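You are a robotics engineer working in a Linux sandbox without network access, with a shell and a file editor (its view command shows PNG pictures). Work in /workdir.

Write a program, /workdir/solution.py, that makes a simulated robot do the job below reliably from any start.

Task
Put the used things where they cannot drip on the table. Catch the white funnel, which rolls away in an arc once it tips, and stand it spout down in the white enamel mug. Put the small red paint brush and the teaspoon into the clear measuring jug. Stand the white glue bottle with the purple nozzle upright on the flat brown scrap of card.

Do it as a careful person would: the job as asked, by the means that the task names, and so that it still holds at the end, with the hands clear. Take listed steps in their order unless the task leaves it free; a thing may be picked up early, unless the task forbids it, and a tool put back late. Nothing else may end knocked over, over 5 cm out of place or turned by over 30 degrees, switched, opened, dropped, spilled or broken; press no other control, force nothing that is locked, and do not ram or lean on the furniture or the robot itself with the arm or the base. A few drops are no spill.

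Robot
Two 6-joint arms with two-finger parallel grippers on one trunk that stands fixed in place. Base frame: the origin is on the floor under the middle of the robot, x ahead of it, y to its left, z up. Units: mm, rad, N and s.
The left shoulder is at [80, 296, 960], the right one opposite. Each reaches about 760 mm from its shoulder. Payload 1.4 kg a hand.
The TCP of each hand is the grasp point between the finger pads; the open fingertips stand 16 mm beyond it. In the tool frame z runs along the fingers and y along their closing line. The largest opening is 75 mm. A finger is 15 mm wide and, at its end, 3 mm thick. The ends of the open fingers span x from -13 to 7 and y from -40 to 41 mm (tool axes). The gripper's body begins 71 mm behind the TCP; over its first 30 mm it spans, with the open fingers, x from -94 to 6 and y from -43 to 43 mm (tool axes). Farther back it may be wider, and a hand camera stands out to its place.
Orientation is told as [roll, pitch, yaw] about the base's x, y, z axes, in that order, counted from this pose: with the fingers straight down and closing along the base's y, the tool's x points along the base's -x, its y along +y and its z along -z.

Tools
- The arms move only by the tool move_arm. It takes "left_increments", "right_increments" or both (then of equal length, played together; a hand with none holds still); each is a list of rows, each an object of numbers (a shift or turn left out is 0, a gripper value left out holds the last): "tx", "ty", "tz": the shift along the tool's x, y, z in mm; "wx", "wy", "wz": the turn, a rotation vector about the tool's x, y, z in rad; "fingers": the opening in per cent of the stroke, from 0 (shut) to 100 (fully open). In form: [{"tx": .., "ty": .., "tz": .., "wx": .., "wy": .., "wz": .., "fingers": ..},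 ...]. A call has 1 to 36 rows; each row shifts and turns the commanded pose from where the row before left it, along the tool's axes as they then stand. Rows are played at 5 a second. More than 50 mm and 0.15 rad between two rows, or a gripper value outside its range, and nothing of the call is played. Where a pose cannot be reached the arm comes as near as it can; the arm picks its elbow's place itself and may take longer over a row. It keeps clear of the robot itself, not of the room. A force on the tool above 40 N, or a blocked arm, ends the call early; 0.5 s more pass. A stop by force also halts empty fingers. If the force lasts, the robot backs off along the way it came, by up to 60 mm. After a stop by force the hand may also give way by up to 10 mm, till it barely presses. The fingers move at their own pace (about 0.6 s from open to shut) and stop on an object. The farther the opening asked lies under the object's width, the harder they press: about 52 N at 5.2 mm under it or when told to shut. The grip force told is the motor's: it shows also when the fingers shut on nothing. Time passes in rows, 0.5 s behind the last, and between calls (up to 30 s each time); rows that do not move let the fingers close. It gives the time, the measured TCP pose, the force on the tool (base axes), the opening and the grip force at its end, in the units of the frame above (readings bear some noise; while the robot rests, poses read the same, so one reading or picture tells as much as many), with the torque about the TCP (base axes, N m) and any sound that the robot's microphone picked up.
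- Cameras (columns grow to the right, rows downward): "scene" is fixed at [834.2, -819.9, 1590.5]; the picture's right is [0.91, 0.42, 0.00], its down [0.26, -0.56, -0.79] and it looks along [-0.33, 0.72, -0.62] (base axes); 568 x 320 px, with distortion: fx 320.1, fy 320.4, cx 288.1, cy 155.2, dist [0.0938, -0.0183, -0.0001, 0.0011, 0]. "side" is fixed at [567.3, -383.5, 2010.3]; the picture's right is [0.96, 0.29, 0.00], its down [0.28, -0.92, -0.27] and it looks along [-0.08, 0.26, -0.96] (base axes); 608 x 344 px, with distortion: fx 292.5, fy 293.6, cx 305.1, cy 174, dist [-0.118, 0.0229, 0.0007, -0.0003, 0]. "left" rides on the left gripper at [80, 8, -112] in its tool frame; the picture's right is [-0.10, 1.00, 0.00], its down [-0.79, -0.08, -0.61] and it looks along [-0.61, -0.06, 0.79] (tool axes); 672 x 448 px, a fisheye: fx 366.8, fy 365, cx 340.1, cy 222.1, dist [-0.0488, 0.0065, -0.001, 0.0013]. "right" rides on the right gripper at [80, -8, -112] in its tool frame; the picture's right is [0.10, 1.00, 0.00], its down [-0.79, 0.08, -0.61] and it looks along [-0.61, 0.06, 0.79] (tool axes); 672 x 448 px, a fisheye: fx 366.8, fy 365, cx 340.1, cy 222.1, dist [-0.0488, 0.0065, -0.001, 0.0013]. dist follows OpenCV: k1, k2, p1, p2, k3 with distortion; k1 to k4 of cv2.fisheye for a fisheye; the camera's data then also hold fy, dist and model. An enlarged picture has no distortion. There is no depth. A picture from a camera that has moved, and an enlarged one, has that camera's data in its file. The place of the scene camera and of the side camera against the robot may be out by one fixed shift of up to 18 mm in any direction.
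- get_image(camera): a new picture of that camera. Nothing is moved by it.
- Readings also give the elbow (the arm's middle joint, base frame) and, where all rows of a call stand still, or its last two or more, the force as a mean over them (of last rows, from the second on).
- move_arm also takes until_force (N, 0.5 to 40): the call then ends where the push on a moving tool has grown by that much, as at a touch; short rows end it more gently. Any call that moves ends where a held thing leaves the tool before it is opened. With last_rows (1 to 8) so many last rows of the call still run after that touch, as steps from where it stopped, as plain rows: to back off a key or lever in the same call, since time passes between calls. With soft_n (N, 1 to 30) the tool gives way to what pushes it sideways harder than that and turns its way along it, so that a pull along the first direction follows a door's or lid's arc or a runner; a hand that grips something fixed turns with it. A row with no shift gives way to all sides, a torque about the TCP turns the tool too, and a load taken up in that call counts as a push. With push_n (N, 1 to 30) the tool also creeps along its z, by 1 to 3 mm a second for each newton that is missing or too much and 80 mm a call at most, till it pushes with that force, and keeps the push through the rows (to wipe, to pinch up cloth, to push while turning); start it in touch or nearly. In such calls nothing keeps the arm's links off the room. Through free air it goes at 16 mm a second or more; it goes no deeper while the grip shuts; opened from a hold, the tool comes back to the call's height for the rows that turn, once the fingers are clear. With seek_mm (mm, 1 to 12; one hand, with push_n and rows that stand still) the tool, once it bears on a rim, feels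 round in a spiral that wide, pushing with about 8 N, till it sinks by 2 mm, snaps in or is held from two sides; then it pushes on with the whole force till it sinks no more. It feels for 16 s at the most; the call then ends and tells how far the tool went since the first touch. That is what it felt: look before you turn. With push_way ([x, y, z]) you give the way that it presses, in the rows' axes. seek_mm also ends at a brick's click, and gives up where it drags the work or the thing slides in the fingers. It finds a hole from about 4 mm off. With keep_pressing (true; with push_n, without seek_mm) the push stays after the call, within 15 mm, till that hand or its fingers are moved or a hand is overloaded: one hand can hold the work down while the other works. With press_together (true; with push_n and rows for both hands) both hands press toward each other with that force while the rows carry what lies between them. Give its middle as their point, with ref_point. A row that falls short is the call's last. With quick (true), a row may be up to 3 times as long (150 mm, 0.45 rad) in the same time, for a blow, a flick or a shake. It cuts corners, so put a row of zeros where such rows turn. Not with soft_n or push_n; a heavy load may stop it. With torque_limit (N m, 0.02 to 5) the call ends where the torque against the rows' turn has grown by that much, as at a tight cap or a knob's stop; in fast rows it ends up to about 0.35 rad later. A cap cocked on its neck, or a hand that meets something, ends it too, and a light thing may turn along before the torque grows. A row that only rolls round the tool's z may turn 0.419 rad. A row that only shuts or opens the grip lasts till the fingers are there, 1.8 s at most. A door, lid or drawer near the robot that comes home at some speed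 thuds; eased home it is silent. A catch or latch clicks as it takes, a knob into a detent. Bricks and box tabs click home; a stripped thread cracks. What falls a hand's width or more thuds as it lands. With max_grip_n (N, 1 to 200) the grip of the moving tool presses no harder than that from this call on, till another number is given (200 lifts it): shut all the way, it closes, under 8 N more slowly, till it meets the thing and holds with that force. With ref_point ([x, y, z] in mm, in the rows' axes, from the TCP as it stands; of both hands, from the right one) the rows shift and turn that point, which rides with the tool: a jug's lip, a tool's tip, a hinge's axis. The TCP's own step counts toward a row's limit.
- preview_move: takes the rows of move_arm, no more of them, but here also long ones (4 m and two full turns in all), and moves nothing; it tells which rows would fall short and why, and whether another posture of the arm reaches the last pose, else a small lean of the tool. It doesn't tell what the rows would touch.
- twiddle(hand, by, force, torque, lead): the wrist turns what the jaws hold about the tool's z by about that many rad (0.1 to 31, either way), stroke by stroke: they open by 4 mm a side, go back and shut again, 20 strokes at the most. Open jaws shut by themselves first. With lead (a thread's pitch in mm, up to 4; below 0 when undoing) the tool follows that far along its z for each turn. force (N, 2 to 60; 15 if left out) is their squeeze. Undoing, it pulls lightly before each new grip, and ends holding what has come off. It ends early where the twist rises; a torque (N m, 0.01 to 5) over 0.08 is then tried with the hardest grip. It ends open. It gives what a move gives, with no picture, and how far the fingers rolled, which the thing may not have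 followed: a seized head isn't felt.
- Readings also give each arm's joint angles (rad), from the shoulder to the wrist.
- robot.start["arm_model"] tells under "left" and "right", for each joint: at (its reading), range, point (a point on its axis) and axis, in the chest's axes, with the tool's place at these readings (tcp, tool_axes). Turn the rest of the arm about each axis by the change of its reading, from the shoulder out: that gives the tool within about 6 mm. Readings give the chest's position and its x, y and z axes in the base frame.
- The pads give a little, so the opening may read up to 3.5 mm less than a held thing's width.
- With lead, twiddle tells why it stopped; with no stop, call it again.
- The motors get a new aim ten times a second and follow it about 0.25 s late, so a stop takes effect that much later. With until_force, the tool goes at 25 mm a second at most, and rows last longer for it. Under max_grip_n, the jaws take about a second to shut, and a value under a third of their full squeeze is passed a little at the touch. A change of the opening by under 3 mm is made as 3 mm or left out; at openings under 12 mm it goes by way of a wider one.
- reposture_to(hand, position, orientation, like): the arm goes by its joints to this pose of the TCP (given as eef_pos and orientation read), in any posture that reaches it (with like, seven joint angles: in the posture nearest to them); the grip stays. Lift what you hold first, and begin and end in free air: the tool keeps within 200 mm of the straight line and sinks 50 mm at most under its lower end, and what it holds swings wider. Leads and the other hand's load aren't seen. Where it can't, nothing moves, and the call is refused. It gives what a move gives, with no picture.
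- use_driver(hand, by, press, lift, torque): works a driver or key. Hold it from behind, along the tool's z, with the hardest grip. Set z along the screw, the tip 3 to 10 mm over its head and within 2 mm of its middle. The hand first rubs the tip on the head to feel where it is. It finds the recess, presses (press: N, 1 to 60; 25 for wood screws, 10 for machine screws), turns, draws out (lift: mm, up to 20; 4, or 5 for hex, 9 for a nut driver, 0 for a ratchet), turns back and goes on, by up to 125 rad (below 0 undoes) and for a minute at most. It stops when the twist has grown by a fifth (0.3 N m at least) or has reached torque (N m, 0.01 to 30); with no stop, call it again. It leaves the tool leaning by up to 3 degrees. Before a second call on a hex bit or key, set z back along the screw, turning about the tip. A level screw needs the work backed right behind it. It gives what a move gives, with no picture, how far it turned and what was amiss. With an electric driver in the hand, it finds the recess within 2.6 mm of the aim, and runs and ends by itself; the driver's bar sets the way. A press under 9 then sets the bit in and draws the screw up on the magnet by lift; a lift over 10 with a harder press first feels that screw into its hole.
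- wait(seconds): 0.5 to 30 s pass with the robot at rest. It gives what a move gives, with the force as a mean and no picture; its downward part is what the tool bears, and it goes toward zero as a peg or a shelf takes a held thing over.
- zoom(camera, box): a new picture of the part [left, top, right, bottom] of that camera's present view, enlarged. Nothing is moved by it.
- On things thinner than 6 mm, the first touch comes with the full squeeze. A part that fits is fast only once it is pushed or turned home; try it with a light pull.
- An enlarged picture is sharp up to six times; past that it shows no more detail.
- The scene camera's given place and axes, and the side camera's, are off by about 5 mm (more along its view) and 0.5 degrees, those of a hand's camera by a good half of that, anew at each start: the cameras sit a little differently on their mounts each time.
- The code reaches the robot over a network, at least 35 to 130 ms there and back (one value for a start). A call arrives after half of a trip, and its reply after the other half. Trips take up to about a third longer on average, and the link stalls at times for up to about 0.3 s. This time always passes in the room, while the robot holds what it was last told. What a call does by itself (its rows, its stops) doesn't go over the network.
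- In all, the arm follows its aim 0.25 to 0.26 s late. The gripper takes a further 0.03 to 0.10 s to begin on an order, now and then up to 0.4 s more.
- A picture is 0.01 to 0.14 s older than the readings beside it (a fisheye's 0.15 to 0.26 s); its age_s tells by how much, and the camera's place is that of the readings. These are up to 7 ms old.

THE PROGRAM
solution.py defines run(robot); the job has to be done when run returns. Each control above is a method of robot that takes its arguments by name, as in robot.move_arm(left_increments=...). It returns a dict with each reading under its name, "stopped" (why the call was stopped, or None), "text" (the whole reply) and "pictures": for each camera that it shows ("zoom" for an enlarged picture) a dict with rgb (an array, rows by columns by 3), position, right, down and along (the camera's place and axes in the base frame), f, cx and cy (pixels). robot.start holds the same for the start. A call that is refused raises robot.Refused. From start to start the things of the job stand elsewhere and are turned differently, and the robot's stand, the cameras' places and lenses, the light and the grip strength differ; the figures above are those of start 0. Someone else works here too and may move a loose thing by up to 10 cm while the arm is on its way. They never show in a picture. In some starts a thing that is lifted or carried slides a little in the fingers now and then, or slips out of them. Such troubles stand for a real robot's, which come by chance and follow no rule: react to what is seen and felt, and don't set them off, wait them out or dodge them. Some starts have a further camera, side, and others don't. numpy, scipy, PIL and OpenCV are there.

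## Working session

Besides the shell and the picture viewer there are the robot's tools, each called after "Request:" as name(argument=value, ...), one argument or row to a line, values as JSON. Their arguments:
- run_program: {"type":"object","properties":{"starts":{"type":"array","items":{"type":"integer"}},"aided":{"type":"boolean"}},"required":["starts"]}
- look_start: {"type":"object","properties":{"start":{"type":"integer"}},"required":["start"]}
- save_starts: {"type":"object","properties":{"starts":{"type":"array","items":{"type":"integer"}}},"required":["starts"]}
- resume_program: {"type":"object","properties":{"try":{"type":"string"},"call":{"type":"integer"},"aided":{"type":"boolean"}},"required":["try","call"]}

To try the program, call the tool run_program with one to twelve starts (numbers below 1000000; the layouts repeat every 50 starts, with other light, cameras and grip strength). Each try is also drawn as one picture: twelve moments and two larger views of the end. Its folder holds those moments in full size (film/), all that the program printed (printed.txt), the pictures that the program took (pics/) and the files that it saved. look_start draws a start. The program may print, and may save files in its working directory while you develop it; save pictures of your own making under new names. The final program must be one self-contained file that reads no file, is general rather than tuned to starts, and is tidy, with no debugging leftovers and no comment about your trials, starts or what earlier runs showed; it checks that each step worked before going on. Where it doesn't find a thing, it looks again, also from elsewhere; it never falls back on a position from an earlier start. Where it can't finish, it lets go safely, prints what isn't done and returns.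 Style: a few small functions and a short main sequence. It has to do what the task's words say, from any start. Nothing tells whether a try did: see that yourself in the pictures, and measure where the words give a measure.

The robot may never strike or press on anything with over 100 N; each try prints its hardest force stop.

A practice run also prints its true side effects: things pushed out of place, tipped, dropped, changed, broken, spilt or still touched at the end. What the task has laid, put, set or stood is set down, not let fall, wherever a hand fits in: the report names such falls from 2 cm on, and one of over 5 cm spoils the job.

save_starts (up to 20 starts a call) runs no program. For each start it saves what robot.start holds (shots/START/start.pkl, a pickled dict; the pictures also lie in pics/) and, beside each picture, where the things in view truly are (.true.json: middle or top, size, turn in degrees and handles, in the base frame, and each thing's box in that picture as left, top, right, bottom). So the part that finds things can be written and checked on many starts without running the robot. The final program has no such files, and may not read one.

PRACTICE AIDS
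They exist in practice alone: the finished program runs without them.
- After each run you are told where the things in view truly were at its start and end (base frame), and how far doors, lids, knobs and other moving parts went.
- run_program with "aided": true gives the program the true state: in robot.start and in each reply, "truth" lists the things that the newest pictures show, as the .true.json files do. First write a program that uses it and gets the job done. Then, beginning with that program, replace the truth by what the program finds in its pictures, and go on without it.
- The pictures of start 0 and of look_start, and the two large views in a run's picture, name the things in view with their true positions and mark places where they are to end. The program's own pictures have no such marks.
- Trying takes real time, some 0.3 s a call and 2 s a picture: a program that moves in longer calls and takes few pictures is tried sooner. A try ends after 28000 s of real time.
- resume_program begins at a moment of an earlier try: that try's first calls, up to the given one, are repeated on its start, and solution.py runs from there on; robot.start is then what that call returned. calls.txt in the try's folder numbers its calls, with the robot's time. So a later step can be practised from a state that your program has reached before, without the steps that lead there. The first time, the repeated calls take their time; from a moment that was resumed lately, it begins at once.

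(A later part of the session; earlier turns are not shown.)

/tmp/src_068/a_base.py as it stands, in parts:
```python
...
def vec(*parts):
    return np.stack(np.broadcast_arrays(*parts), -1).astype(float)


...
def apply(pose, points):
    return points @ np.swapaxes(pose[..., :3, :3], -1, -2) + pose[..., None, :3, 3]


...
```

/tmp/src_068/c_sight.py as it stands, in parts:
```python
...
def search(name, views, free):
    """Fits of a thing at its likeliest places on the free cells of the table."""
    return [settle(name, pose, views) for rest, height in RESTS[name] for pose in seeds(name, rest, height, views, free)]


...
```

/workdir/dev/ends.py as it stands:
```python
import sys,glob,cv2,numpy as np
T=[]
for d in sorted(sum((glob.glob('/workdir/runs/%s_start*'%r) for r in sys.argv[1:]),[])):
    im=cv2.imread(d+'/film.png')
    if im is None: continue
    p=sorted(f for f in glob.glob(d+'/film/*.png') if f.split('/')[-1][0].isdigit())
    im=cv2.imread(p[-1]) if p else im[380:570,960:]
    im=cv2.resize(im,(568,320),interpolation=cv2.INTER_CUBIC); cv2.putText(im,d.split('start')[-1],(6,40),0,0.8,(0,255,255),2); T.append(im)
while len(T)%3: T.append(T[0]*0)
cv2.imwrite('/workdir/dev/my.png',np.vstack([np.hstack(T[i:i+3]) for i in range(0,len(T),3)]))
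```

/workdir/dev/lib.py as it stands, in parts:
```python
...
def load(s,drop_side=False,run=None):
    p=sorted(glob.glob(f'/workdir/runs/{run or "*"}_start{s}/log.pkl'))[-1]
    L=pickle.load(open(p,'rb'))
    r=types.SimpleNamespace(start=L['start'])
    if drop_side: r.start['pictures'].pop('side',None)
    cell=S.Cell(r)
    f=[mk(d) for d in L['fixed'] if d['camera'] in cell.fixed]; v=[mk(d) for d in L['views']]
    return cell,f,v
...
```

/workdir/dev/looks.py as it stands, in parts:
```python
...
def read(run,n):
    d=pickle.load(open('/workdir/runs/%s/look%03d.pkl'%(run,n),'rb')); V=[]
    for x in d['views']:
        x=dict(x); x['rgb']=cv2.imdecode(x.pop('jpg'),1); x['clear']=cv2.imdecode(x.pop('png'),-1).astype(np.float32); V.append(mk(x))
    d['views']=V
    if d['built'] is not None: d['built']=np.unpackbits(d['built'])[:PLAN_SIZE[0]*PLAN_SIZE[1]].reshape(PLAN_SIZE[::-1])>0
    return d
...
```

View /workdir/dev/my.png

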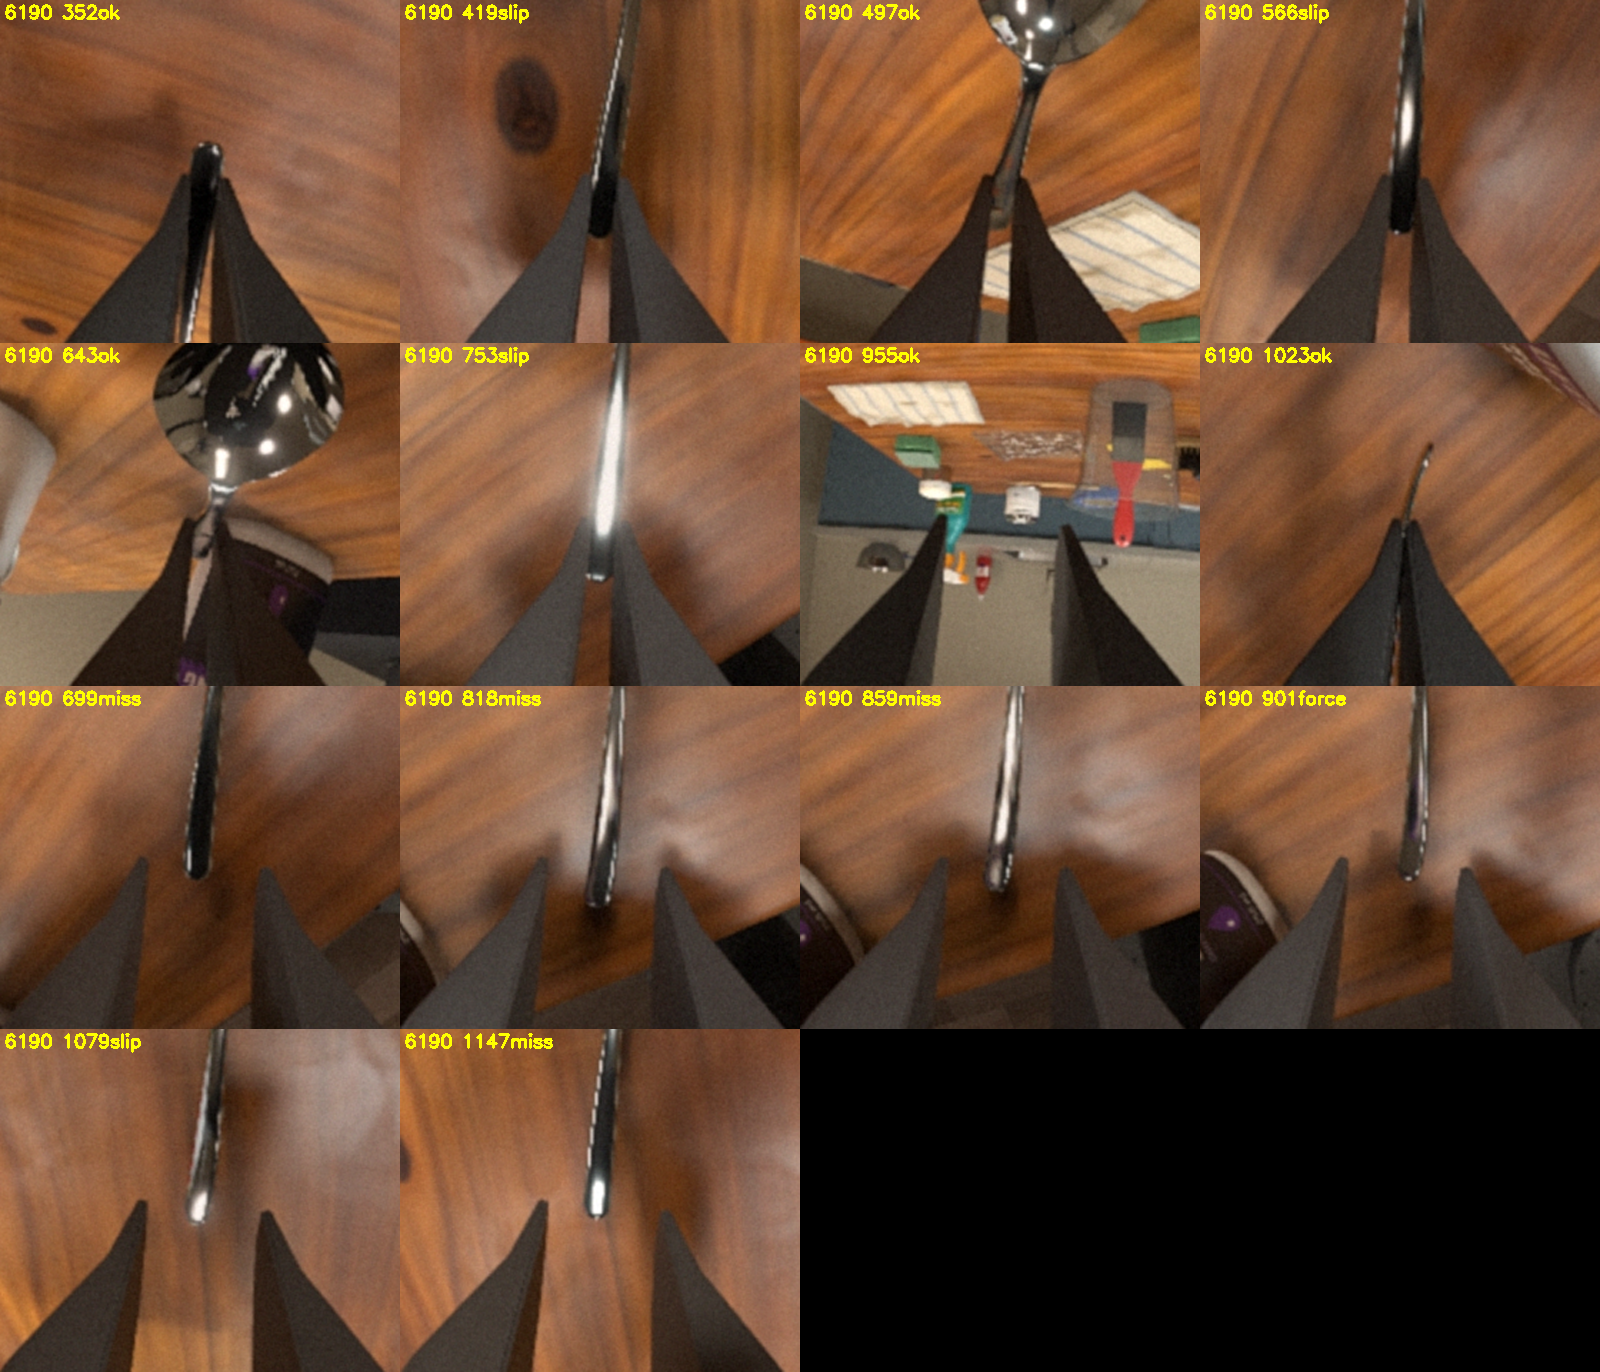

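```bash
cd /workdir/dev && export OMP_NUM_THREADS=1 && cat > t_spoonstat.py <<'E'
from lib import *
import re
R=[]
for f in sorted(glob.glob('/workdir/runs/*/log.txt')):
    run=f.split('/')[-2]
    if int(run[:3])<22: continue
    L=open(f).read().split('\n'); name=None; tt=None
    for i,l in enumerate(L):
        m=re.search(r'PICK_UP (\w+)',l)
        if m: name=m[1]
        m=re.search(r'locate spoon .* true tilt (\d+)',l)
        if m: tt=int(m[1])
        if 'TAKE' in l: jug="'jug'" in l
        m=re.search(r'fingers (\w) 0 (\S+)',l)
        if m and name=='spoon' and 'reach' in L[i-1]:
            w=float(m[2]); out='?'; n=None; w2=-1; gapz=float(re.search(r'reach \w \[(.*?)\]',L[i-1])[1].split()[2])
            for k in L[i+1:i+70]:
                q=re.search(r' look (\d+)',k)
                if q and n is None: n=int(q[1])
                q=re.search(r'hold spoon w (\S+)',k)
                if q and w2<0: w2=float(q[1])
                if 'FORCED' in k: out='forced'; break
                if 'missed' in k: out='miss'; n=None; break
                if 'left the tool' in k or 'no longer held' in k: out='slip' if w2>0 else 'liftslip'; break
                if 'LET_GO' in k: out='ok'; break
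            st=lean=depth=np.nan; face=0
            if n and w2>0:
                d=pickle.load(open('/workdir/runs/%s/look%03d.pkl'%(run,n),'rb')); a=[a for a in d['arms'].values() if a['thing']=='spoon']
                if a:
                    H=a[0]['hold']; tip=apply(H,vec(0,0,[13]))[0]; st=tip[2]; lean=np.degrees(np.arcsin(-H[2,2])); face=int(np.sign(-H[0,2]))
            R.append((run,tt,jug,w,w2,out,st,lean,face,gapz))
import collections
for key,fn in (('rest tilt',lambda r:'up' if r[1]<9 else 'tilted %d'%(r[1]//6*6)),('to jug',lambda r:r[2]),('station',lambda r:r[6]//5*5 if r[6]==r[6] else -1),('width',lambda r:round(r[3])),('face,jug',lambda r:(r[8],r[2]))):
    T=collections.defaultdict(collections.Counter)
    for r in R: T[fn(r)][r[5]]+=1
    print(key)
    for k in sorted(T): print('  ',k,dict(T[k]))
for r in R:
    if r[5] in('slip','liftslip','miss'): print(*[round(x,1) if isinstance(x,float) else x for x in r])
E
python t_spoonstat.py
```

```text
rest tilt
   tilted 12 {'ok': 9, 'liftslip': 1, 'slip': 3, 'miss': 2}
   tilted 174 {'ok': 5, 'miss': 1}
   tilted 18 {'ok': 12, 'slip': 1, 'miss': 1}
   up {'ok': 77, 'slip': 9, 'liftslip': 7, 'forced': 1, 'miss': 3}
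to jug
   False {'ok': 48, 'liftslip': 4, 'slip': 2, 'miss': 2}
   True {'ok': 55, 'slip': 11, 'liftslip': 4, 'miss': 5, 'forced': 1}
station
   -1 {'liftslip': 8, 'miss': 7}
   95.0 {'ok': 4}
   100.0 {'ok': 16, 'slip': 1}
   105.0 {'ok': 8}
   110.0 {'ok': 9, 'slip': 2}
   115.0 {'ok': 27, 'slip': 2}
   120.0 {'ok': 39, 'slip': 8, 'forced': 1}
width
   0 {'miss': 5}
   1 {'ok': 1, 'slip': 1, 'miss': 1}
   2 {'ok': 4}
   6 {'ok': 7}
   7 {'ok': 30, 'liftslip': 5, 'slip': 2}
   8 {'ok': 61, 'slip': 10, 'liftslip': 3, 'forced': 1}
   27 {'miss': 1}
face,jug
   (-1, False) {'ok': 1}
   (-1, True) {'ok': 4}
   (0, False) {'liftslip': 4, 'miss': 2}
   (0, True) {'liftslip': 4, 'miss': 5}
   (1, False) {'ok': 47, 'slip': 2}
   (1, True) {'ok': 51, 'slip': 11, 'forced': 1}
022_start119 0 True 8.0 8.0 slip 120.3 28.6 1 -4.1
022_start121 0 True 7.8 7.8 slip 118.6 3.2 1 -4.3
025_start123 5 True 8.0 -1 liftslip nan nan 0 -5.6
025_start123 13 False 7.4 -1 liftslip nan nan 0 -4.7
027_start138 5 False 6.7 6.7 slip 100.9 -0.2 1 -2.9
027_start138 13 True 7.5 7.5 slip 121.9 18.8 1 -4.1
028_start148 5 True 6.7 -1 liftslip nan nan 0 -4.0
029_start201 0 False 7.4 7.4 slip 110.6 23.1 1 -5.6
029_start213 5 True 7.6 7.6 slip 114.2 13.7 1 -4.7
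030_start236 0 False 6.9 -1 liftslip nan nan 0 -5.8
030_start242 13 True 1.2 0.9 slip 119.2 12.7 1 -4.6
030_start245 0 True 7.7 7.7 slip 120.2 6.4 1 -5.6
030_start245 176 True 27.1 -1 miss nan nan 0 -5.8
033_start251 5 True 7.8 7.8 slip 121.2 22.7 1 -5.6
033_start251 18 True 8.2 8.2 slip 120.4 13.8 1 -6.3
033_start251 5 False 7.4 -1 liftslip nan nan 0 -5.3
033_start257 0 False 0.0 -1 miss nan nan 0 -5.7
033_start257 13 False 0.0 -1 miss nan nan 0 -6.0
038_start311 13 True 1.0 -1 miss nan nan 0 -3.4
038_start311 13 True 7.6 7.6 slip 120.6 10.1 1 -2.0
038_start328 5 True 0.0 -1 miss nan nan 0 -4.0
038_start328 5 True 7.7 -1 liftslip nan nan 0 -4.1
046_start328 0 False 6.7 -1 liftslip nan nan 0 -3.7
046_start328 5 True 7.7 7.7 slip 121.1 12.8 1 -3.4
046_start328 0 True 7.9 7.9 slip 120.1 10.2 1 -3.8
046_start388 0 True 8.2 -1 liftslip nan nan 0 -6.6
067_start6171 5 True 0.0 -1 miss nan nan 0 -1.9
067_start6171 18 True 0.0 -1 miss nan nan 0 -1.6
```

```bash
cd /workdir; cmp solution.py /tmp/solution_068.py && echo same; wc -l solution.py src/*.py; ls runs | tail -8; cd dev; export OMP_NUM_THREADS=1; python ends.py 070
```

```text
same
  1574 solution.py
   168 src/a_base.py
   209 src/b_views.py
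    98 src/c_shapes.py
   191 src/c_sight.py
   165 src/d_motion.py
   201 src/e_cell.py
   227 src/g_plans.py
   315 src/h_skills.py
  3148 total
069_start6182
069_start6183
070_start6184
070_start6185
070_start6186
070_start6187
070_start6189
070_start6190
```

```bash
cd /workdir; cat src/g_plans.py
```

```text
# ---------------------------------------------------------------- grips, goals and plans

BACK = shift(z=-55)  # from a grip to where the approach begins and the retreat ends
FINGER_BALLS = 24
ANY = (-np.pi, np.pi)

# hold: the tool's pose in the thing's frame; down and above: the thing's poses in the goal's frame
Plan = namedtuple("Plan", "merit arm name grip goal hold down above")


class Family:
    """Poses with their costs, made from parameters that lie between limits."""
    bend = 0.2  # of a grip: the least bend of the elbow
    sway = pull = 0  # of a goal: how far the thing may be leant and drawn toward the arm as it rises

    def __init__(self, make, *limits, **facts):
        self.make, (self.low, self.high) = make, np.reshape(limits, (-1, 2)).T
        self.__dict__.update(facts)

    def __call__(self, shares):
        return self.make(*(self.low + np.clip(shares, 0, 1) * (self.high - self.low)).T)


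def across(height, azimuth, lean, flip):
    """A pinch across the thing's axis; at lean 0 the fingers point down that axis."""
    return shift(z=height) @ turn("z", azimuth) @ turn("y", lean) @ DOWN @ turn("z", np.pi * (flip > 0))


def by_handle(height, side, lean, flip):
    """A flat handle rolls over unless both fingertips are level."""
    askew = np.interp(abs(np.sin(side)), (0, 0.06, 0.2, 0.6), (0, 2, 35, 50))
    return across(height, side, lean, flip), askew + 3 * abs(lean - 1.5)


def by_spout(height, azimuth, lean, flip):
    return across(height, azimuth, lean, flip), 3 * abs(lean - 2.1)


def by_rim(azimuth, swing, flip):
    wall = turn("z", azimuth) @ shift(52.5, 0, 113) @ turn("y", 0.45) @ turn("x", swing)
    return wall @ DOWN @ turn("z", np.pi / 2 * np.sign(flip)), 8 * abs(swing)


def by_body(height, lean, flip):
    return across(height, 0, lean, flip), 0.1 * height - 8


def by_cap(azimuth, lean, flip):
    return across(141, azimuth, lean, flip), 15


SHUT = Family(None, opening=0, width=0)
SPOUT = Family(by_spout, (24, 30), ANY, (1.6, 2.7), (-1, 1), opening=60, width=(7, 21))
RIM = Family(by_rim, (0.7, 5.6), (-0.6, 0.6), (-1, 1), opening=42, width=(1.5, 14))
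GRIPS = {
    "funnel": [RIM, SPOUT],
    "brush": [Family(by_handle, (146, 152), (-0.4, 0.4), (0.85, 2.3), (-1, 1), opening=50, width=(15, 29))],
    "spoon": [Family(by_handle, (100, 122), (face - 0.4, face + 0.4), (0.85, 2.3), (-1, 1), opening=32, width=(1, 12))
              for face in (0, np.pi)],
    "bottle": [Family(by_body, (75, 94), (-1.6, 1.6), (-1, 1), opening=75, width=(32, 48), bend=0.55),
               Family(by_cap, ANY, (0.5, 1.6), (-1, 1), opening=70, width=(22, 34), bend=0.55)],
}


def stood(x, y, z, azimuth, lean, spin):
    return shift(x, y, z) @ turn("z", azimuth) @ turn("y", lean) @ turn("z", spin)


def in_mug(azimuth, lean, spin):
    return stood(0, 0, 7, azimuth, lean, spin), 0


def in_jug(x, y, z, azimuth, lean, spin):
    return stood(x, y, z, azimuth, lean, spin), 0.4 * (z - 8) + np.maximum(z - 20, 0)


def against_far_wall(offset, z, azimuth, lean, spin):
    pose, cost = in_jug(offset * np.cos(azimuth), offset * np.sin(azimuth), z, azimuth, lean, spin)
    return pose, cost + 3 * abs(azimuth) + 0.15 * (25 - offset) + 4 * abs(np.sin(spin))


def on_card(x, y, spin):
    return inv(RESTS["card"][0][0]) @ stood(x, y, 3, 0, 0, spin), 0.3 * abs(x) + 0.6 * abs(y)


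GOALS = {
    "funnel": Family(in_mug, ANY, (0, 0.06), ANY, base="mug", rise=92, sway=0.7),
    "brush": Family(against_far_wall, (-25, 25), (8, 30), (-2, 2), (0.12, 0.45), ANY, base="jug", rise=158, sway=0.6),
    "spoon": Family(in_jug, (-36, 36), (-36, 36), (8, 36), ANY, (0, 0.6), ANY, base="jug", rise=158, sway=0.6),
    "bottle": Family(on_card, (-18, 18), (-12, 12), ANY, base="card", rise=60, sway=0.1, pull=40),
}


def offered(taker):
    """The funnel in the air between the arms, its mouth toward the taker."""
    def make(x, y, z, azimuth, lean, spin):
        side = SIDE[taker.hand]
        return stood(x, side * y, z, side * azimuth, lean, spin), 8 * abs(azimuth - 2.3) + 8 * abs(lean - 1.4)
    return Family(make, (440, 520), (-70, 10), (1080, 1180), (1.9, 2.6), (1.0, 1.8), ANY, base=None, rise=0)


def handy(name, giver, taker, tried):
    """On the table before the taker, in line with its reach and away from the places already tried."""
    def make(x, y, z, yaw, way, spin):
        dx, dy, way = x - 60, y - 300 * SIDE[taker.hand], (way > 0) * (len(RESTS[name]) - 1)
        askew = abs(np.cos(yaw - np.arctan2(dy, dx) + np.pi / 2 * (name == "bottle"))) * (name != "funnel")
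        rests = np.array([rest for rest, _ in RESTS[name]])
        cost = 30 * askew + 0.15 * abs(np.hypot(dx, dy) - 430) + 25 * way * (name != "spoon") + 1.5 * (z - 1)
        cost += 8 * (giver is not taker) + sum(30 * np.exp(-(np.hypot(x - a, y - b) / 80) ** 2) for a, b, _ in tried)
        return on_table(x, y, yaw) @ shift(z=z) @ rests[way] @ turn("z", spin * (name == "funnel")), cost
    return Family(make, (430, 560), (-360, 360), (1, 22), ANY, (-1, 1), ANY, base=None, rise=50)


def frame(cell, goal):
    """The frame in which a goal is given; how a round vessel is turned doesn't count."""
    pose = cell.things[goal.base] if goal.base else shift()
    return shift(*pose[:3, 3]) if upright(pose) else pose


def above_table(tool):
    """Draw tool poses back till the fingertips are no lower than the table."""
    tips = apply(tool, vec([7, 7, -8, -8], [6, -6, 6, -6], 16))[..., 2].min(-1)
    return tool @ shift(z=-np.minimum(np.maximum(TABLE - tips, 0) / np.maximum(-tool[..., 2, 2], 0.3), 16))


def lifted(cell, tool):
    """Tool poses raised off the table: away from its front edge if that is near, else toward the robot."""
    return shift(np.clip((cell.edge + 160 - tool[..., 0, 3]) / 4, -12, 15), 0, 50) @ tool


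def snag(cell, tool, opening):
    """How many mm too low a fingertip is that has to close in over the table's edge."""
    x, _, z = np.moveaxis(apply(tool, vec([7, -8, 7, -8], np.array([1, 1, -1, -1]) * opening / 2, 16)), -1, 0)
    return ((x < cell.edge + 4) * np.maximum(TABLE + 2 - z, 0)).max(-1) * (x.max(-1) > cell.edge)


def raised(arm, thing, goal, share):
    """A thing's poses lifted from a goal, with a share of the lean and the pull toward the arm that it allows."""
    x, y, z = thing[:, :3, 3].T
    pivot = shift(x, y, z) @ turn("z", np.arctan2(y - 300 * SIDE[arm.hand], x - 60))
    return pivot @ shift(-share * goal.pull, 0, goal.rise) @ turn("y", -share * goal.sway) @ inv(pivot) @ thing


def within_wall(down, above):
    """Whether a long thing stays inside the jug's wall all the way down."""
    axis = apply(between(down, above, np.linspace(0, 0.8, 5)), vec(0, 0, np.arange(0, 150, 14)))
    return ((axis[..., 2] > 150) | (norm(axis[..., :2]) < 54)).all((0, 2))


def safety(grip, empty, laden, tool, hover, load=None):
    """How much room, in mm, an arm has: laden between these tool poses and hover, empty on the way straight back."""
    way = between(tool, hover, np.linspace(0, 1, 4))
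    q = inverse(laden.arm.hand, np.concatenate([way, [tool, tool @ BACK]]))
    room = np.minimum(100 * joint_room(q - laden.arm.offset, grip.bend).min(0), 16)
    for space, part, opening in ((empty, q[4:], grip.opening), (laden, q[:4], np.mean(grip.width))):
        good = room > 2
        room[good] = np.minimum(room[good], space.hand_room(part[:, good], opening, FINGER_BALLS, 14).min(0) + 2)
    if load is not None:
        good = room > 2
        room[good] = np.minimum(room[good], 1.5 * laden.gaps(apply(way[:, good], load[good]), 1, 11).min((0, 2)))
    return room - 30 * (~good)


def plan(cell, arm, name, grip, goal):
    """The best way to take a thing, unless it is held already, and to bring it to a goal. No way has merit -inf."""
    pose, base, count = cell.where(name), frame(cell, goal), len(grip.low)
    here, there = cell.space(arm), cell.space(arm, name)

    def weigh(x):
        (hold, cost), (down, extra) = grip(x[:, :count]), goal(x[:, count:-1])
        room, share = np.full((2, len(x)), 16.0), np.clip(x[:, -1], 0, 1)
        if arm.thing:
            hold, cost = np.array([arm.hold] * len(x)), 0
        else:
            tool = above_table(pose @ hold)
            hold, room[0] = inv(pose) @ tool, safety(grip, here, there, tool, lifted(cell, tool))
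            cost = cost + 10 * snag(cell, tool, grip.opening)
        above, good = raised(arm, base @ down, goal, share), room[0] > 2
        if goal.base == "jug":
            good &= within_wall(down, inv(base) @ above)
        room[1] = -200
        room[1, good] = safety(grip, there, there, (base @ down @ hold)[good], (above @ hold)[good],
                               apply(inv(hold[good]), SPARSE[name]))
        brink = np.maximum(cell.edge + 40 - apply(base @ down, SPARSE[name])[..., 0].min(-1), 0)
        cost = cost + extra + 5 * share * goal.sway + 0.3 * brink
        merit = (room + 2 * np.minimum(room - 9, 0) + 3 * np.minimum(room - 5, 0)).sum(0) - cost
        return merit, room.min(0), hold, down, inv(base) @ above

    x = evolve(lambda x: weigh(x)[0], RNG.uniform(size=(2500, count + len(goal.low) + 1)), 0.18, 20, 160, 16, 0.83)[0]
    merit, room, *poses = (column[0] for column in weigh(x[None]))
    return Plan(merit if room > 3 else -np.inf, arm, name, grip, goal, *poses)


def choose(cell, name, to_table=False):
    """A plan that brings a thing to its place; else one that hands it over, or lays it where it is easier to take."""
    near, holder = cell.arms["left" if cell.things[HOME[name]][1, 3] > 0 else "right"], cell.holder(name)
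    taker, tried = cell.other(near) if name == "funnel" else near, cell.laid[name]
    ways = [(holder, holder.grip)] if holder else list(product(cell.arms.values(), GRIPS[name]))
    stages = [[(arm, grip, GOALS[name]) for arm, grip in ways],
              [(arm, grip, offered(near)) for arm, grip in ways if grip is SPOUT and arm is not near],
              [(arm, grip, handy(name, arm, taker, tried)) for arm, grip in ways]]
    job = Plan(-np.inf, *[None] * 7)
    for options in stages[2 * to_table:]:
        job = best([job] + [plan(cell, arm, name, grip, goal) for arm, grip, goal in options])
        if job.merit > 8 - 12 * len(tried) - 8 * bool(holder):
            break
    if job.merit == -np.inf:
        raise Trouble(f"no way to move the {name}")
    return job


def plan_rake(cell, arm, name):
    """Tool poses between which shut fingertips, pressed on a flat thing, draw it toward the arm."""
    def make(station, swerve, tilt, roll):
        x, y, _ = apply(cell.things[name], vec(0, 0, station)).T
        spot = on_table(x, y, np.arctan2(y - 300 * SIDE[arm.hand], x - 60) + swerve)
        tool = spot @ shift(20, 0, 2) @ turn("y", -tilt) @ DOWN @ turn("z", roll) @ shift(z=-16)
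        room = safety(SHUT, space, space, tool, end := spot @ shift(-100) @ inv(spot) @ tool)
        return np.where(room > 3, 100, 0) + room - 0.15 * abs(station - 70) - 8 * (tilt + abs(swerve)), tool, end

    space, strokes = cell.space(arm, name), Family(make, (20, 135), (-0.9, 0.9), (0.2, 1.15), (-2, 2))
    x, merit = evolve(lambda x: strokes(x)[0], RNG.uniform(size=(1500, 4)), 0.18, 15, 120, 12, 0.8)
    if merit < 50:
        raise Trouble(f"the {name} lies out of reach")
    return [poses[0] for poses in strokes(x[None])[1:]]
```

```bash
cd /workdir; cat src/h_skills.py
```

```text
# ---------------------------------------------------------------- steps

# How far a held thing may be from where it was last seen, in tool axes: if it has kept still, slid, or nearly slid out.
STEADY, SLID, ADRIFT = (2.5, 1.5, 2.5, 0.015, 0.025, 0.015), (7, 2, 7, 0.03, 0.15, 0.03), (14, 5, 14, 0.15, 0.25, 0.15)
PRESS = 5  # how far below the table the fingertips aim for the thin spoon
LEANS = {"funnel": [(-10, 0.3)], "brush": [(-36, 0.57), (-10, 0.42), (20, 0.22)], "spoon": [(-40, 0.72), (-5, 0.42)]}


def around(*poses):
    return np.vstack([pose[:3, 3] + 120 * BALL for pose in poses])


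def own_view(arm, views):
    return next(view for view in views if view.camera == arm.hand)


def trim_arm(arm, own, change):
    """Correct an arm's pose by how a thing shows displaced, unless the chart has done so."""
    if not own.charted:
        arm.trim, own.pose = change @ arm.trim, change @ own.pose


def refit_spoon(arm, own, others):
    """The hand's own camera sees the thin spoon's swing about the pads edge-on, so the other cameras judge that."""
    swings = np.arange(-5, 6) * 0.09
    poses = arm.pose() @ turn("y", swings) @ inv(arm.hold)
    fits = [fit("spoon", pose, others, shift(), (4, 4, 3, 0, 0, 0), HELD_SPOON) for pose in poses]
    k = np.argmax([found.match for found in fits] - 0.2 * abs(swings) - 0.05 * (swings != 0))
    if fits[k].match > 0.42:
        arm.hold = inv(poses[k]) @ arm.pose()
        trim_arm(arm, own, fits[k].pose @ inv(poses[k]))
    tool = arm.pose()
    found = fit("spoon", tool @ inv(arm.hold), others + [own], tool, (3.5, 1.5, 3.5, *STEADY[3:]))
    if found.match > 0.42:
        arm.hold = inv(found.pose) @ tool


def discounted(found, toll):
    return found._replace(match=found.match - toll - 0.4 * max(0.55 - found.match, 0))


def wander(name, found, views, tool):
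    """The best fit of a held thing that is reached by random hops of shrinking length."""
    for hop in from_six(RNG.normal(size=(50, 6)) * np.outer(np.linspace(1, 0.2, 50), ADRIFT)):
        found = best([found, fit(name, tool @ hop @ inv(tool) @ found.pose, views, tool, SLID)])
    return found


def refit(arm, own, others):
    """Fit the hold on a bulky thing; a slide has to fit clearly better than the hold as it was."""
    if arm.thing == "bottle" and arm.width() < 37:  # it narrows upward, so the opening tells how far it has slid
        arm.hold = shift(z=max(np.interp(arm.width(), (27, 37), (129, 109)) - arm.hold[2, 3], 0)) @ arm.hold
    sags = (0, 12, 24) if arm.thing == "bottle" else (0,)
    trim_arm(arm, own, displacement(arm.thing, arm.pose() @ inv(arm.hold), others, sags).pose)
    tool, views = arm.pose(), others + [own]
    found = fit(arm.thing, tool @ inv(arm.hold), views, tool, STEADY)
    for swing in (0, 0.15, -0.15):
        if found.match < SURE or not swing:
            slid = fit(arm.thing, tool @ turn("y", swing) @ inv(arm.hold), views, tool, SLID)
            found = best([found, discounted(slid, 0.06 + 0.2 * abs(swing))])
    if found.match < 0.45:
        found = best([found, discounted(wander(arm.thing, found, views, tool), 0.1)])
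    if found.match > 0.25:
        arm.hold = inv(found.pose) @ tool


def check_hold(arm, views):
    """See that the thing is still held, and how it now sits between the fingers."""
    if not arm.holding():
        raise Trouble(f"the {arm.thing} is no longer held")
    own = own_view(arm, views)
    (refit_spoon if arm.thing == "spoon" else refit)(arm, own, [view for view in charted(views) if view is not own])


def sight(cell, arm, name):
    """Where a thing is that the arm is about to take. If the chart can't trim the arm, the thing does."""
    views, giver = cell.look(around(cell.where(name))), cell.other(arm)
    if giver.thing:
        check_hold(giver, views)
    seen, own = giver.thing or cell.locate(name, views), own_view(arm, views)
    found = displacement(name, cell.where(name), [own])
    if not seen and not found.match:
        del cell.things[name]
        raise Trouble(f"the {name} is not to be seen")
    trim_arm(arm, own, inv(found.pose))
    return cell.where(name)


def take(cell, job):
    """Approach the thing in two stages with a look after each, and close the fingers on it."""
    arm, planned = job.arm, cell.where(job.name) @ job.hold
    arm.fingers(job.grip.opening)
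    cell.travel(arm, inverse(arm.hand, planned @ BACK))
    arm.grip = job.grip
    for short, within in ((22, 4), (6, 2)):
        pose = sight(cell, arm, job.name)
        tool = above_table(pose @ job.hold)
        if gap(tool, planned) > 15:
            raise Trouble(f"the {job.name} has moved")
        arm.reach(tool @ shift(z=-short), 50, within, 2)
    arm.reach(shift(z=-PRESS * (job.name == "spoon")) @ tool, 30, 2)
    try:
        arm.fingers(0)
    except Trouble:  # the call also stops where the thing leaves the other hand for this one
        if not (cell.other(arm).thing and arm.pressing()):
            raise
    if not job.grip.width[0] < arm.width() < job.grip.width[1]:
        raise Trouble(f"the fingers missed the {job.name}")
    hold = inv(pose) @ arm.pose()
    arm.thing, arm.hold = job.name, hold @ shift(y=(inv(hold) @ job.hold)[1, 3])


def rake(cell, name):
    """Draw a flat thing nearer that lies where no grip gets at it."""
    arm = cell.arms["left" if middle(name, cell.things[name])[1] > 0 else "right"]
    tool, end = plan_rake(cell, arm, name)
    arm.fingers(0)
    cell.travel(arm, inverse(arm.hand, lifted(cell, tool)))
    arm.grip = SHUT
    sight(cell, arm, name)
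    arm.reach(tool, 40)
    for pose in between(tool, end, np.array([0.3, 0.6, 1])):
        arm.nudge(pose, 40)
    let_go(arm)


def pick_up(cell, name):
    try:
        job = choose(cell, name)
    except Trouble:
        if HOME[name] == "jug":
            rake(cell, name)
        raise
    take(cell, job)
    job.arm.reach(lifted(cell, job.arm.pose()))


def check_way(cell, job, pose):
    """Look at the held thing and its goal. Returns the tool pose that now brings it to a pose in the goal's frame."""
    views = cell.look(around(job.arm.pose(), frame(cell, job.goal) @ job.down))
    check_hold(job.arm, views)
    if job.goal.base:
        load = apply(cell.where(job.name), SPARSE[job.name])
        for view in views:
            view.hide(load, np.full(len(load), 8.0))
        cell.locate(job.goal.base, views)
    return frame(cell, job.goal) @ pose @ job.arm.hold


def carry(cell, name, to_table=False):
    """Bring the held thing above its next goal, anew whenever the goal or the hold turns out to have changed."""
    arm = cell.holder(name)
    check_hold(arm, cell.look(around(arm.pose())))
    for _ in range(4):
        job = choose(cell, name, to_table)
        planned = frame(cell, job.goal) @ job.above @ job.hold
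        cell.travel(arm, inverse(arm.hand, planned))
        arm.reach(planned)
        if gap(check_way(cell, job, job.above), planned) < 12:
            return job
    raise Trouble(f"the {name} does not keep still")


def let_go(arm, lift=8):
    """Open the fingers, lift them off whatever they may touch, and draw back along them."""
    grip, arm.grip, arm.thing = arm.grip, None, None
    arm.fingers(grip.opening)
    clear = shift(z=lift) @ arm.pose()
    arm.slide(arm.solve(clear))
    arm.slide(arm.solve(clear @ BACK))


def set_down(cell, job):
    """Lower the thing, rest its weight and let go. Outside the deep jug there is a last look just before it lands."""
    arm, hover, tool = job.arm, job.arm.aimed_joints(), frame(cell, job.goal) @ job.down @ job.arm.hold
    try:
        above = frame(cell, job.goal) @ job.above @ arm.hold
        arm.reach(above)
        arm.reach(between(tool, above, 20 / job.goal.rise))
        if job.goal.base != "jug":
            planned, tool = tool, check_way(cell, job, job.down)
            if gap(tool, planned) > 25:
                raise Trouble(f"the {job.name} or its goal has moved")
    except Trouble:
        arm.slide(hover)
        if job.goal.base == "jug":
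            give_up(cell, job.name)
        raise
    arm.nudge(shift(z=6) @ tool, 30)
    arm.nudge(tool, 30)
    if job.goal.base != "jug":
        arm.slide(arm.solve(shift(z=-3) @ tool), 30)
    cell.things[job.name] = landed(job.name, frame(cell, job.goal) @ job.down)
    let_go(arm, 25 if job.goal.base == "jug" else 8)  # in the jug the fingers first have to clear its rim
    cell.park(arm)


def hand_over(cell, giver):
    """The other arm takes the offered funnel by its rim."""
    job = plan(cell, cell.other(giver), giver.thing, RIM, GOALS[giver.thing])
    if job.merit == -np.inf:
        raise Trouble(f"no way to hand the {job.name} over")
    take(cell, job)
    let_go(giver)
    cell.park(giver)


def in_place(cell, name, lost=False):
    """Whether a thing that has left the hand is seen in its place. One that may be lost is looked for from all sides."""
    home = cell.things[HOME[name]]
    views = charted(cell.survey() if lost else cell.look(around(home)))
    if name == "bottle":
        if not cell.locate(name, views):
            return False
        foot = (RESTS["card"][0][0] @ inv(home) @ cell.things[name])[:2, 3]
        return upright(cell.things[name]) and (abs(foot) < (45, 28)).all()
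    poses = [home @ turn("z", azimuth) @ stood(x, 0, 5, 0, lean, 0)
             for azimuth in np.arange(12) * np.pi / 6 for x, lean in LEANS[name]]
    found = best(fit(name, pose, views, pose @ shift(z=80), (9, 9, 4, 0.12, 0.12, 0.4)) for pose in poses)
    if found.match < SURE:
        stray = cell.seek(name, views if lost else charted(cell.look()))
        if stray.match > SURE and not lost:
            return in_place(cell, name, lost=True)
        if stray.match > max(found.match, SEEN) and lost:
            cell.things[name] = stray.pose
            return False
    if found.match > 0.2:
        cell.things[name] = found.pose
        return True
    return False


def free_hands(cell):
    """Open and park the hands that hold nothing, and look for what has slipped out of them."""
    for arm in cell.arms.values():
        if arm.thing and not arm.pressing():
            arm.fingers(0)
        if not arm.holding():
            name = arm.thing
            over_home = name and norm(cell.where(name)[:2, 3] - cell.things[HOME[name]][:2, 3]) < 120
            cell.things.pop(name, None)
            if arm.grip:
                let_go(arm)
            cell.park(arm)
            if over_home and in_place(cell, name, lost=True):
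                cell.done.add(name)


def update(cell, name):
    """Find the things again: from where the arms are parked, else from all sides."""
    def enough(views, radius):
        return needed <= {thing for thing in cell.loose() if cell.locate(thing, views, radius)}

    needed = {name, HOME[name]}
    if not (needed <= set(cell.things) and enough(cell.look(), NEARBY) or enough(cell.survey(), FAR)):
        raise Trouble(f"the {name} or the {HOME[name]} is not to be seen")


def deliver(cell, name):
    """One go at a thing: to its place, into the other hand, or to where it is easier to take."""
    free_hands(cell)
    if name in cell.done:
        return
    if not cell.holder(name):
        update(cell, name)
        pick_up(cell, name)
    job = carry(cell, name)
    if not job.goal.rise:
        return hand_over(cell, job.arm)
    set_down(cell, job)
    if job.goal is not GOALS[name]:
        cell.laid[name].append(middle(name, cell.things[name]))
    elif in_place(cell, name):
        cell.done.add(name)


def give_up(cell, name):
    """Lay a thing that can't be delivered as it is held on a free part of the table."""
    free_hands(cell)
    if cell.holder(name):
        set_down(cell, carry(cell, name, to_table=True))


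def put_down(cell, name):
    """As the last resort, lower a thing straight down and let go."""
    arm = cell.holder(name)
    if arm:
        cell.things[name] = landed(name, cell.where(name))
        try:
            arm.slide(arm.solve(cell.things[name] @ arm.hold), 40)
        finally:
            let_go(arm)
    free_hands(cell)


def attempt(step, cell, *arguments):
    """Do a step; if it goes wrong, tell why and leave it to the next one to look afresh."""
    try:
        step(cell, *arguments)
    except (Trouble, cell.robot.Refused) as trouble:
        print(step.__name__, *arguments, "-", trouble)


def run(robot):
    cell = Cell(robot)
    attempt(Cell.raise_arms, cell)
    for name in HOME:
        for step in [deliver] * 14 + [give_up] * 2 + [put_down]:
            if name not in cell.done:
                attempt(step, cell, name)
    for name in HOME:
        if name not in cell.done:
            print(f"Not done: the {name} is not in its place.")
```

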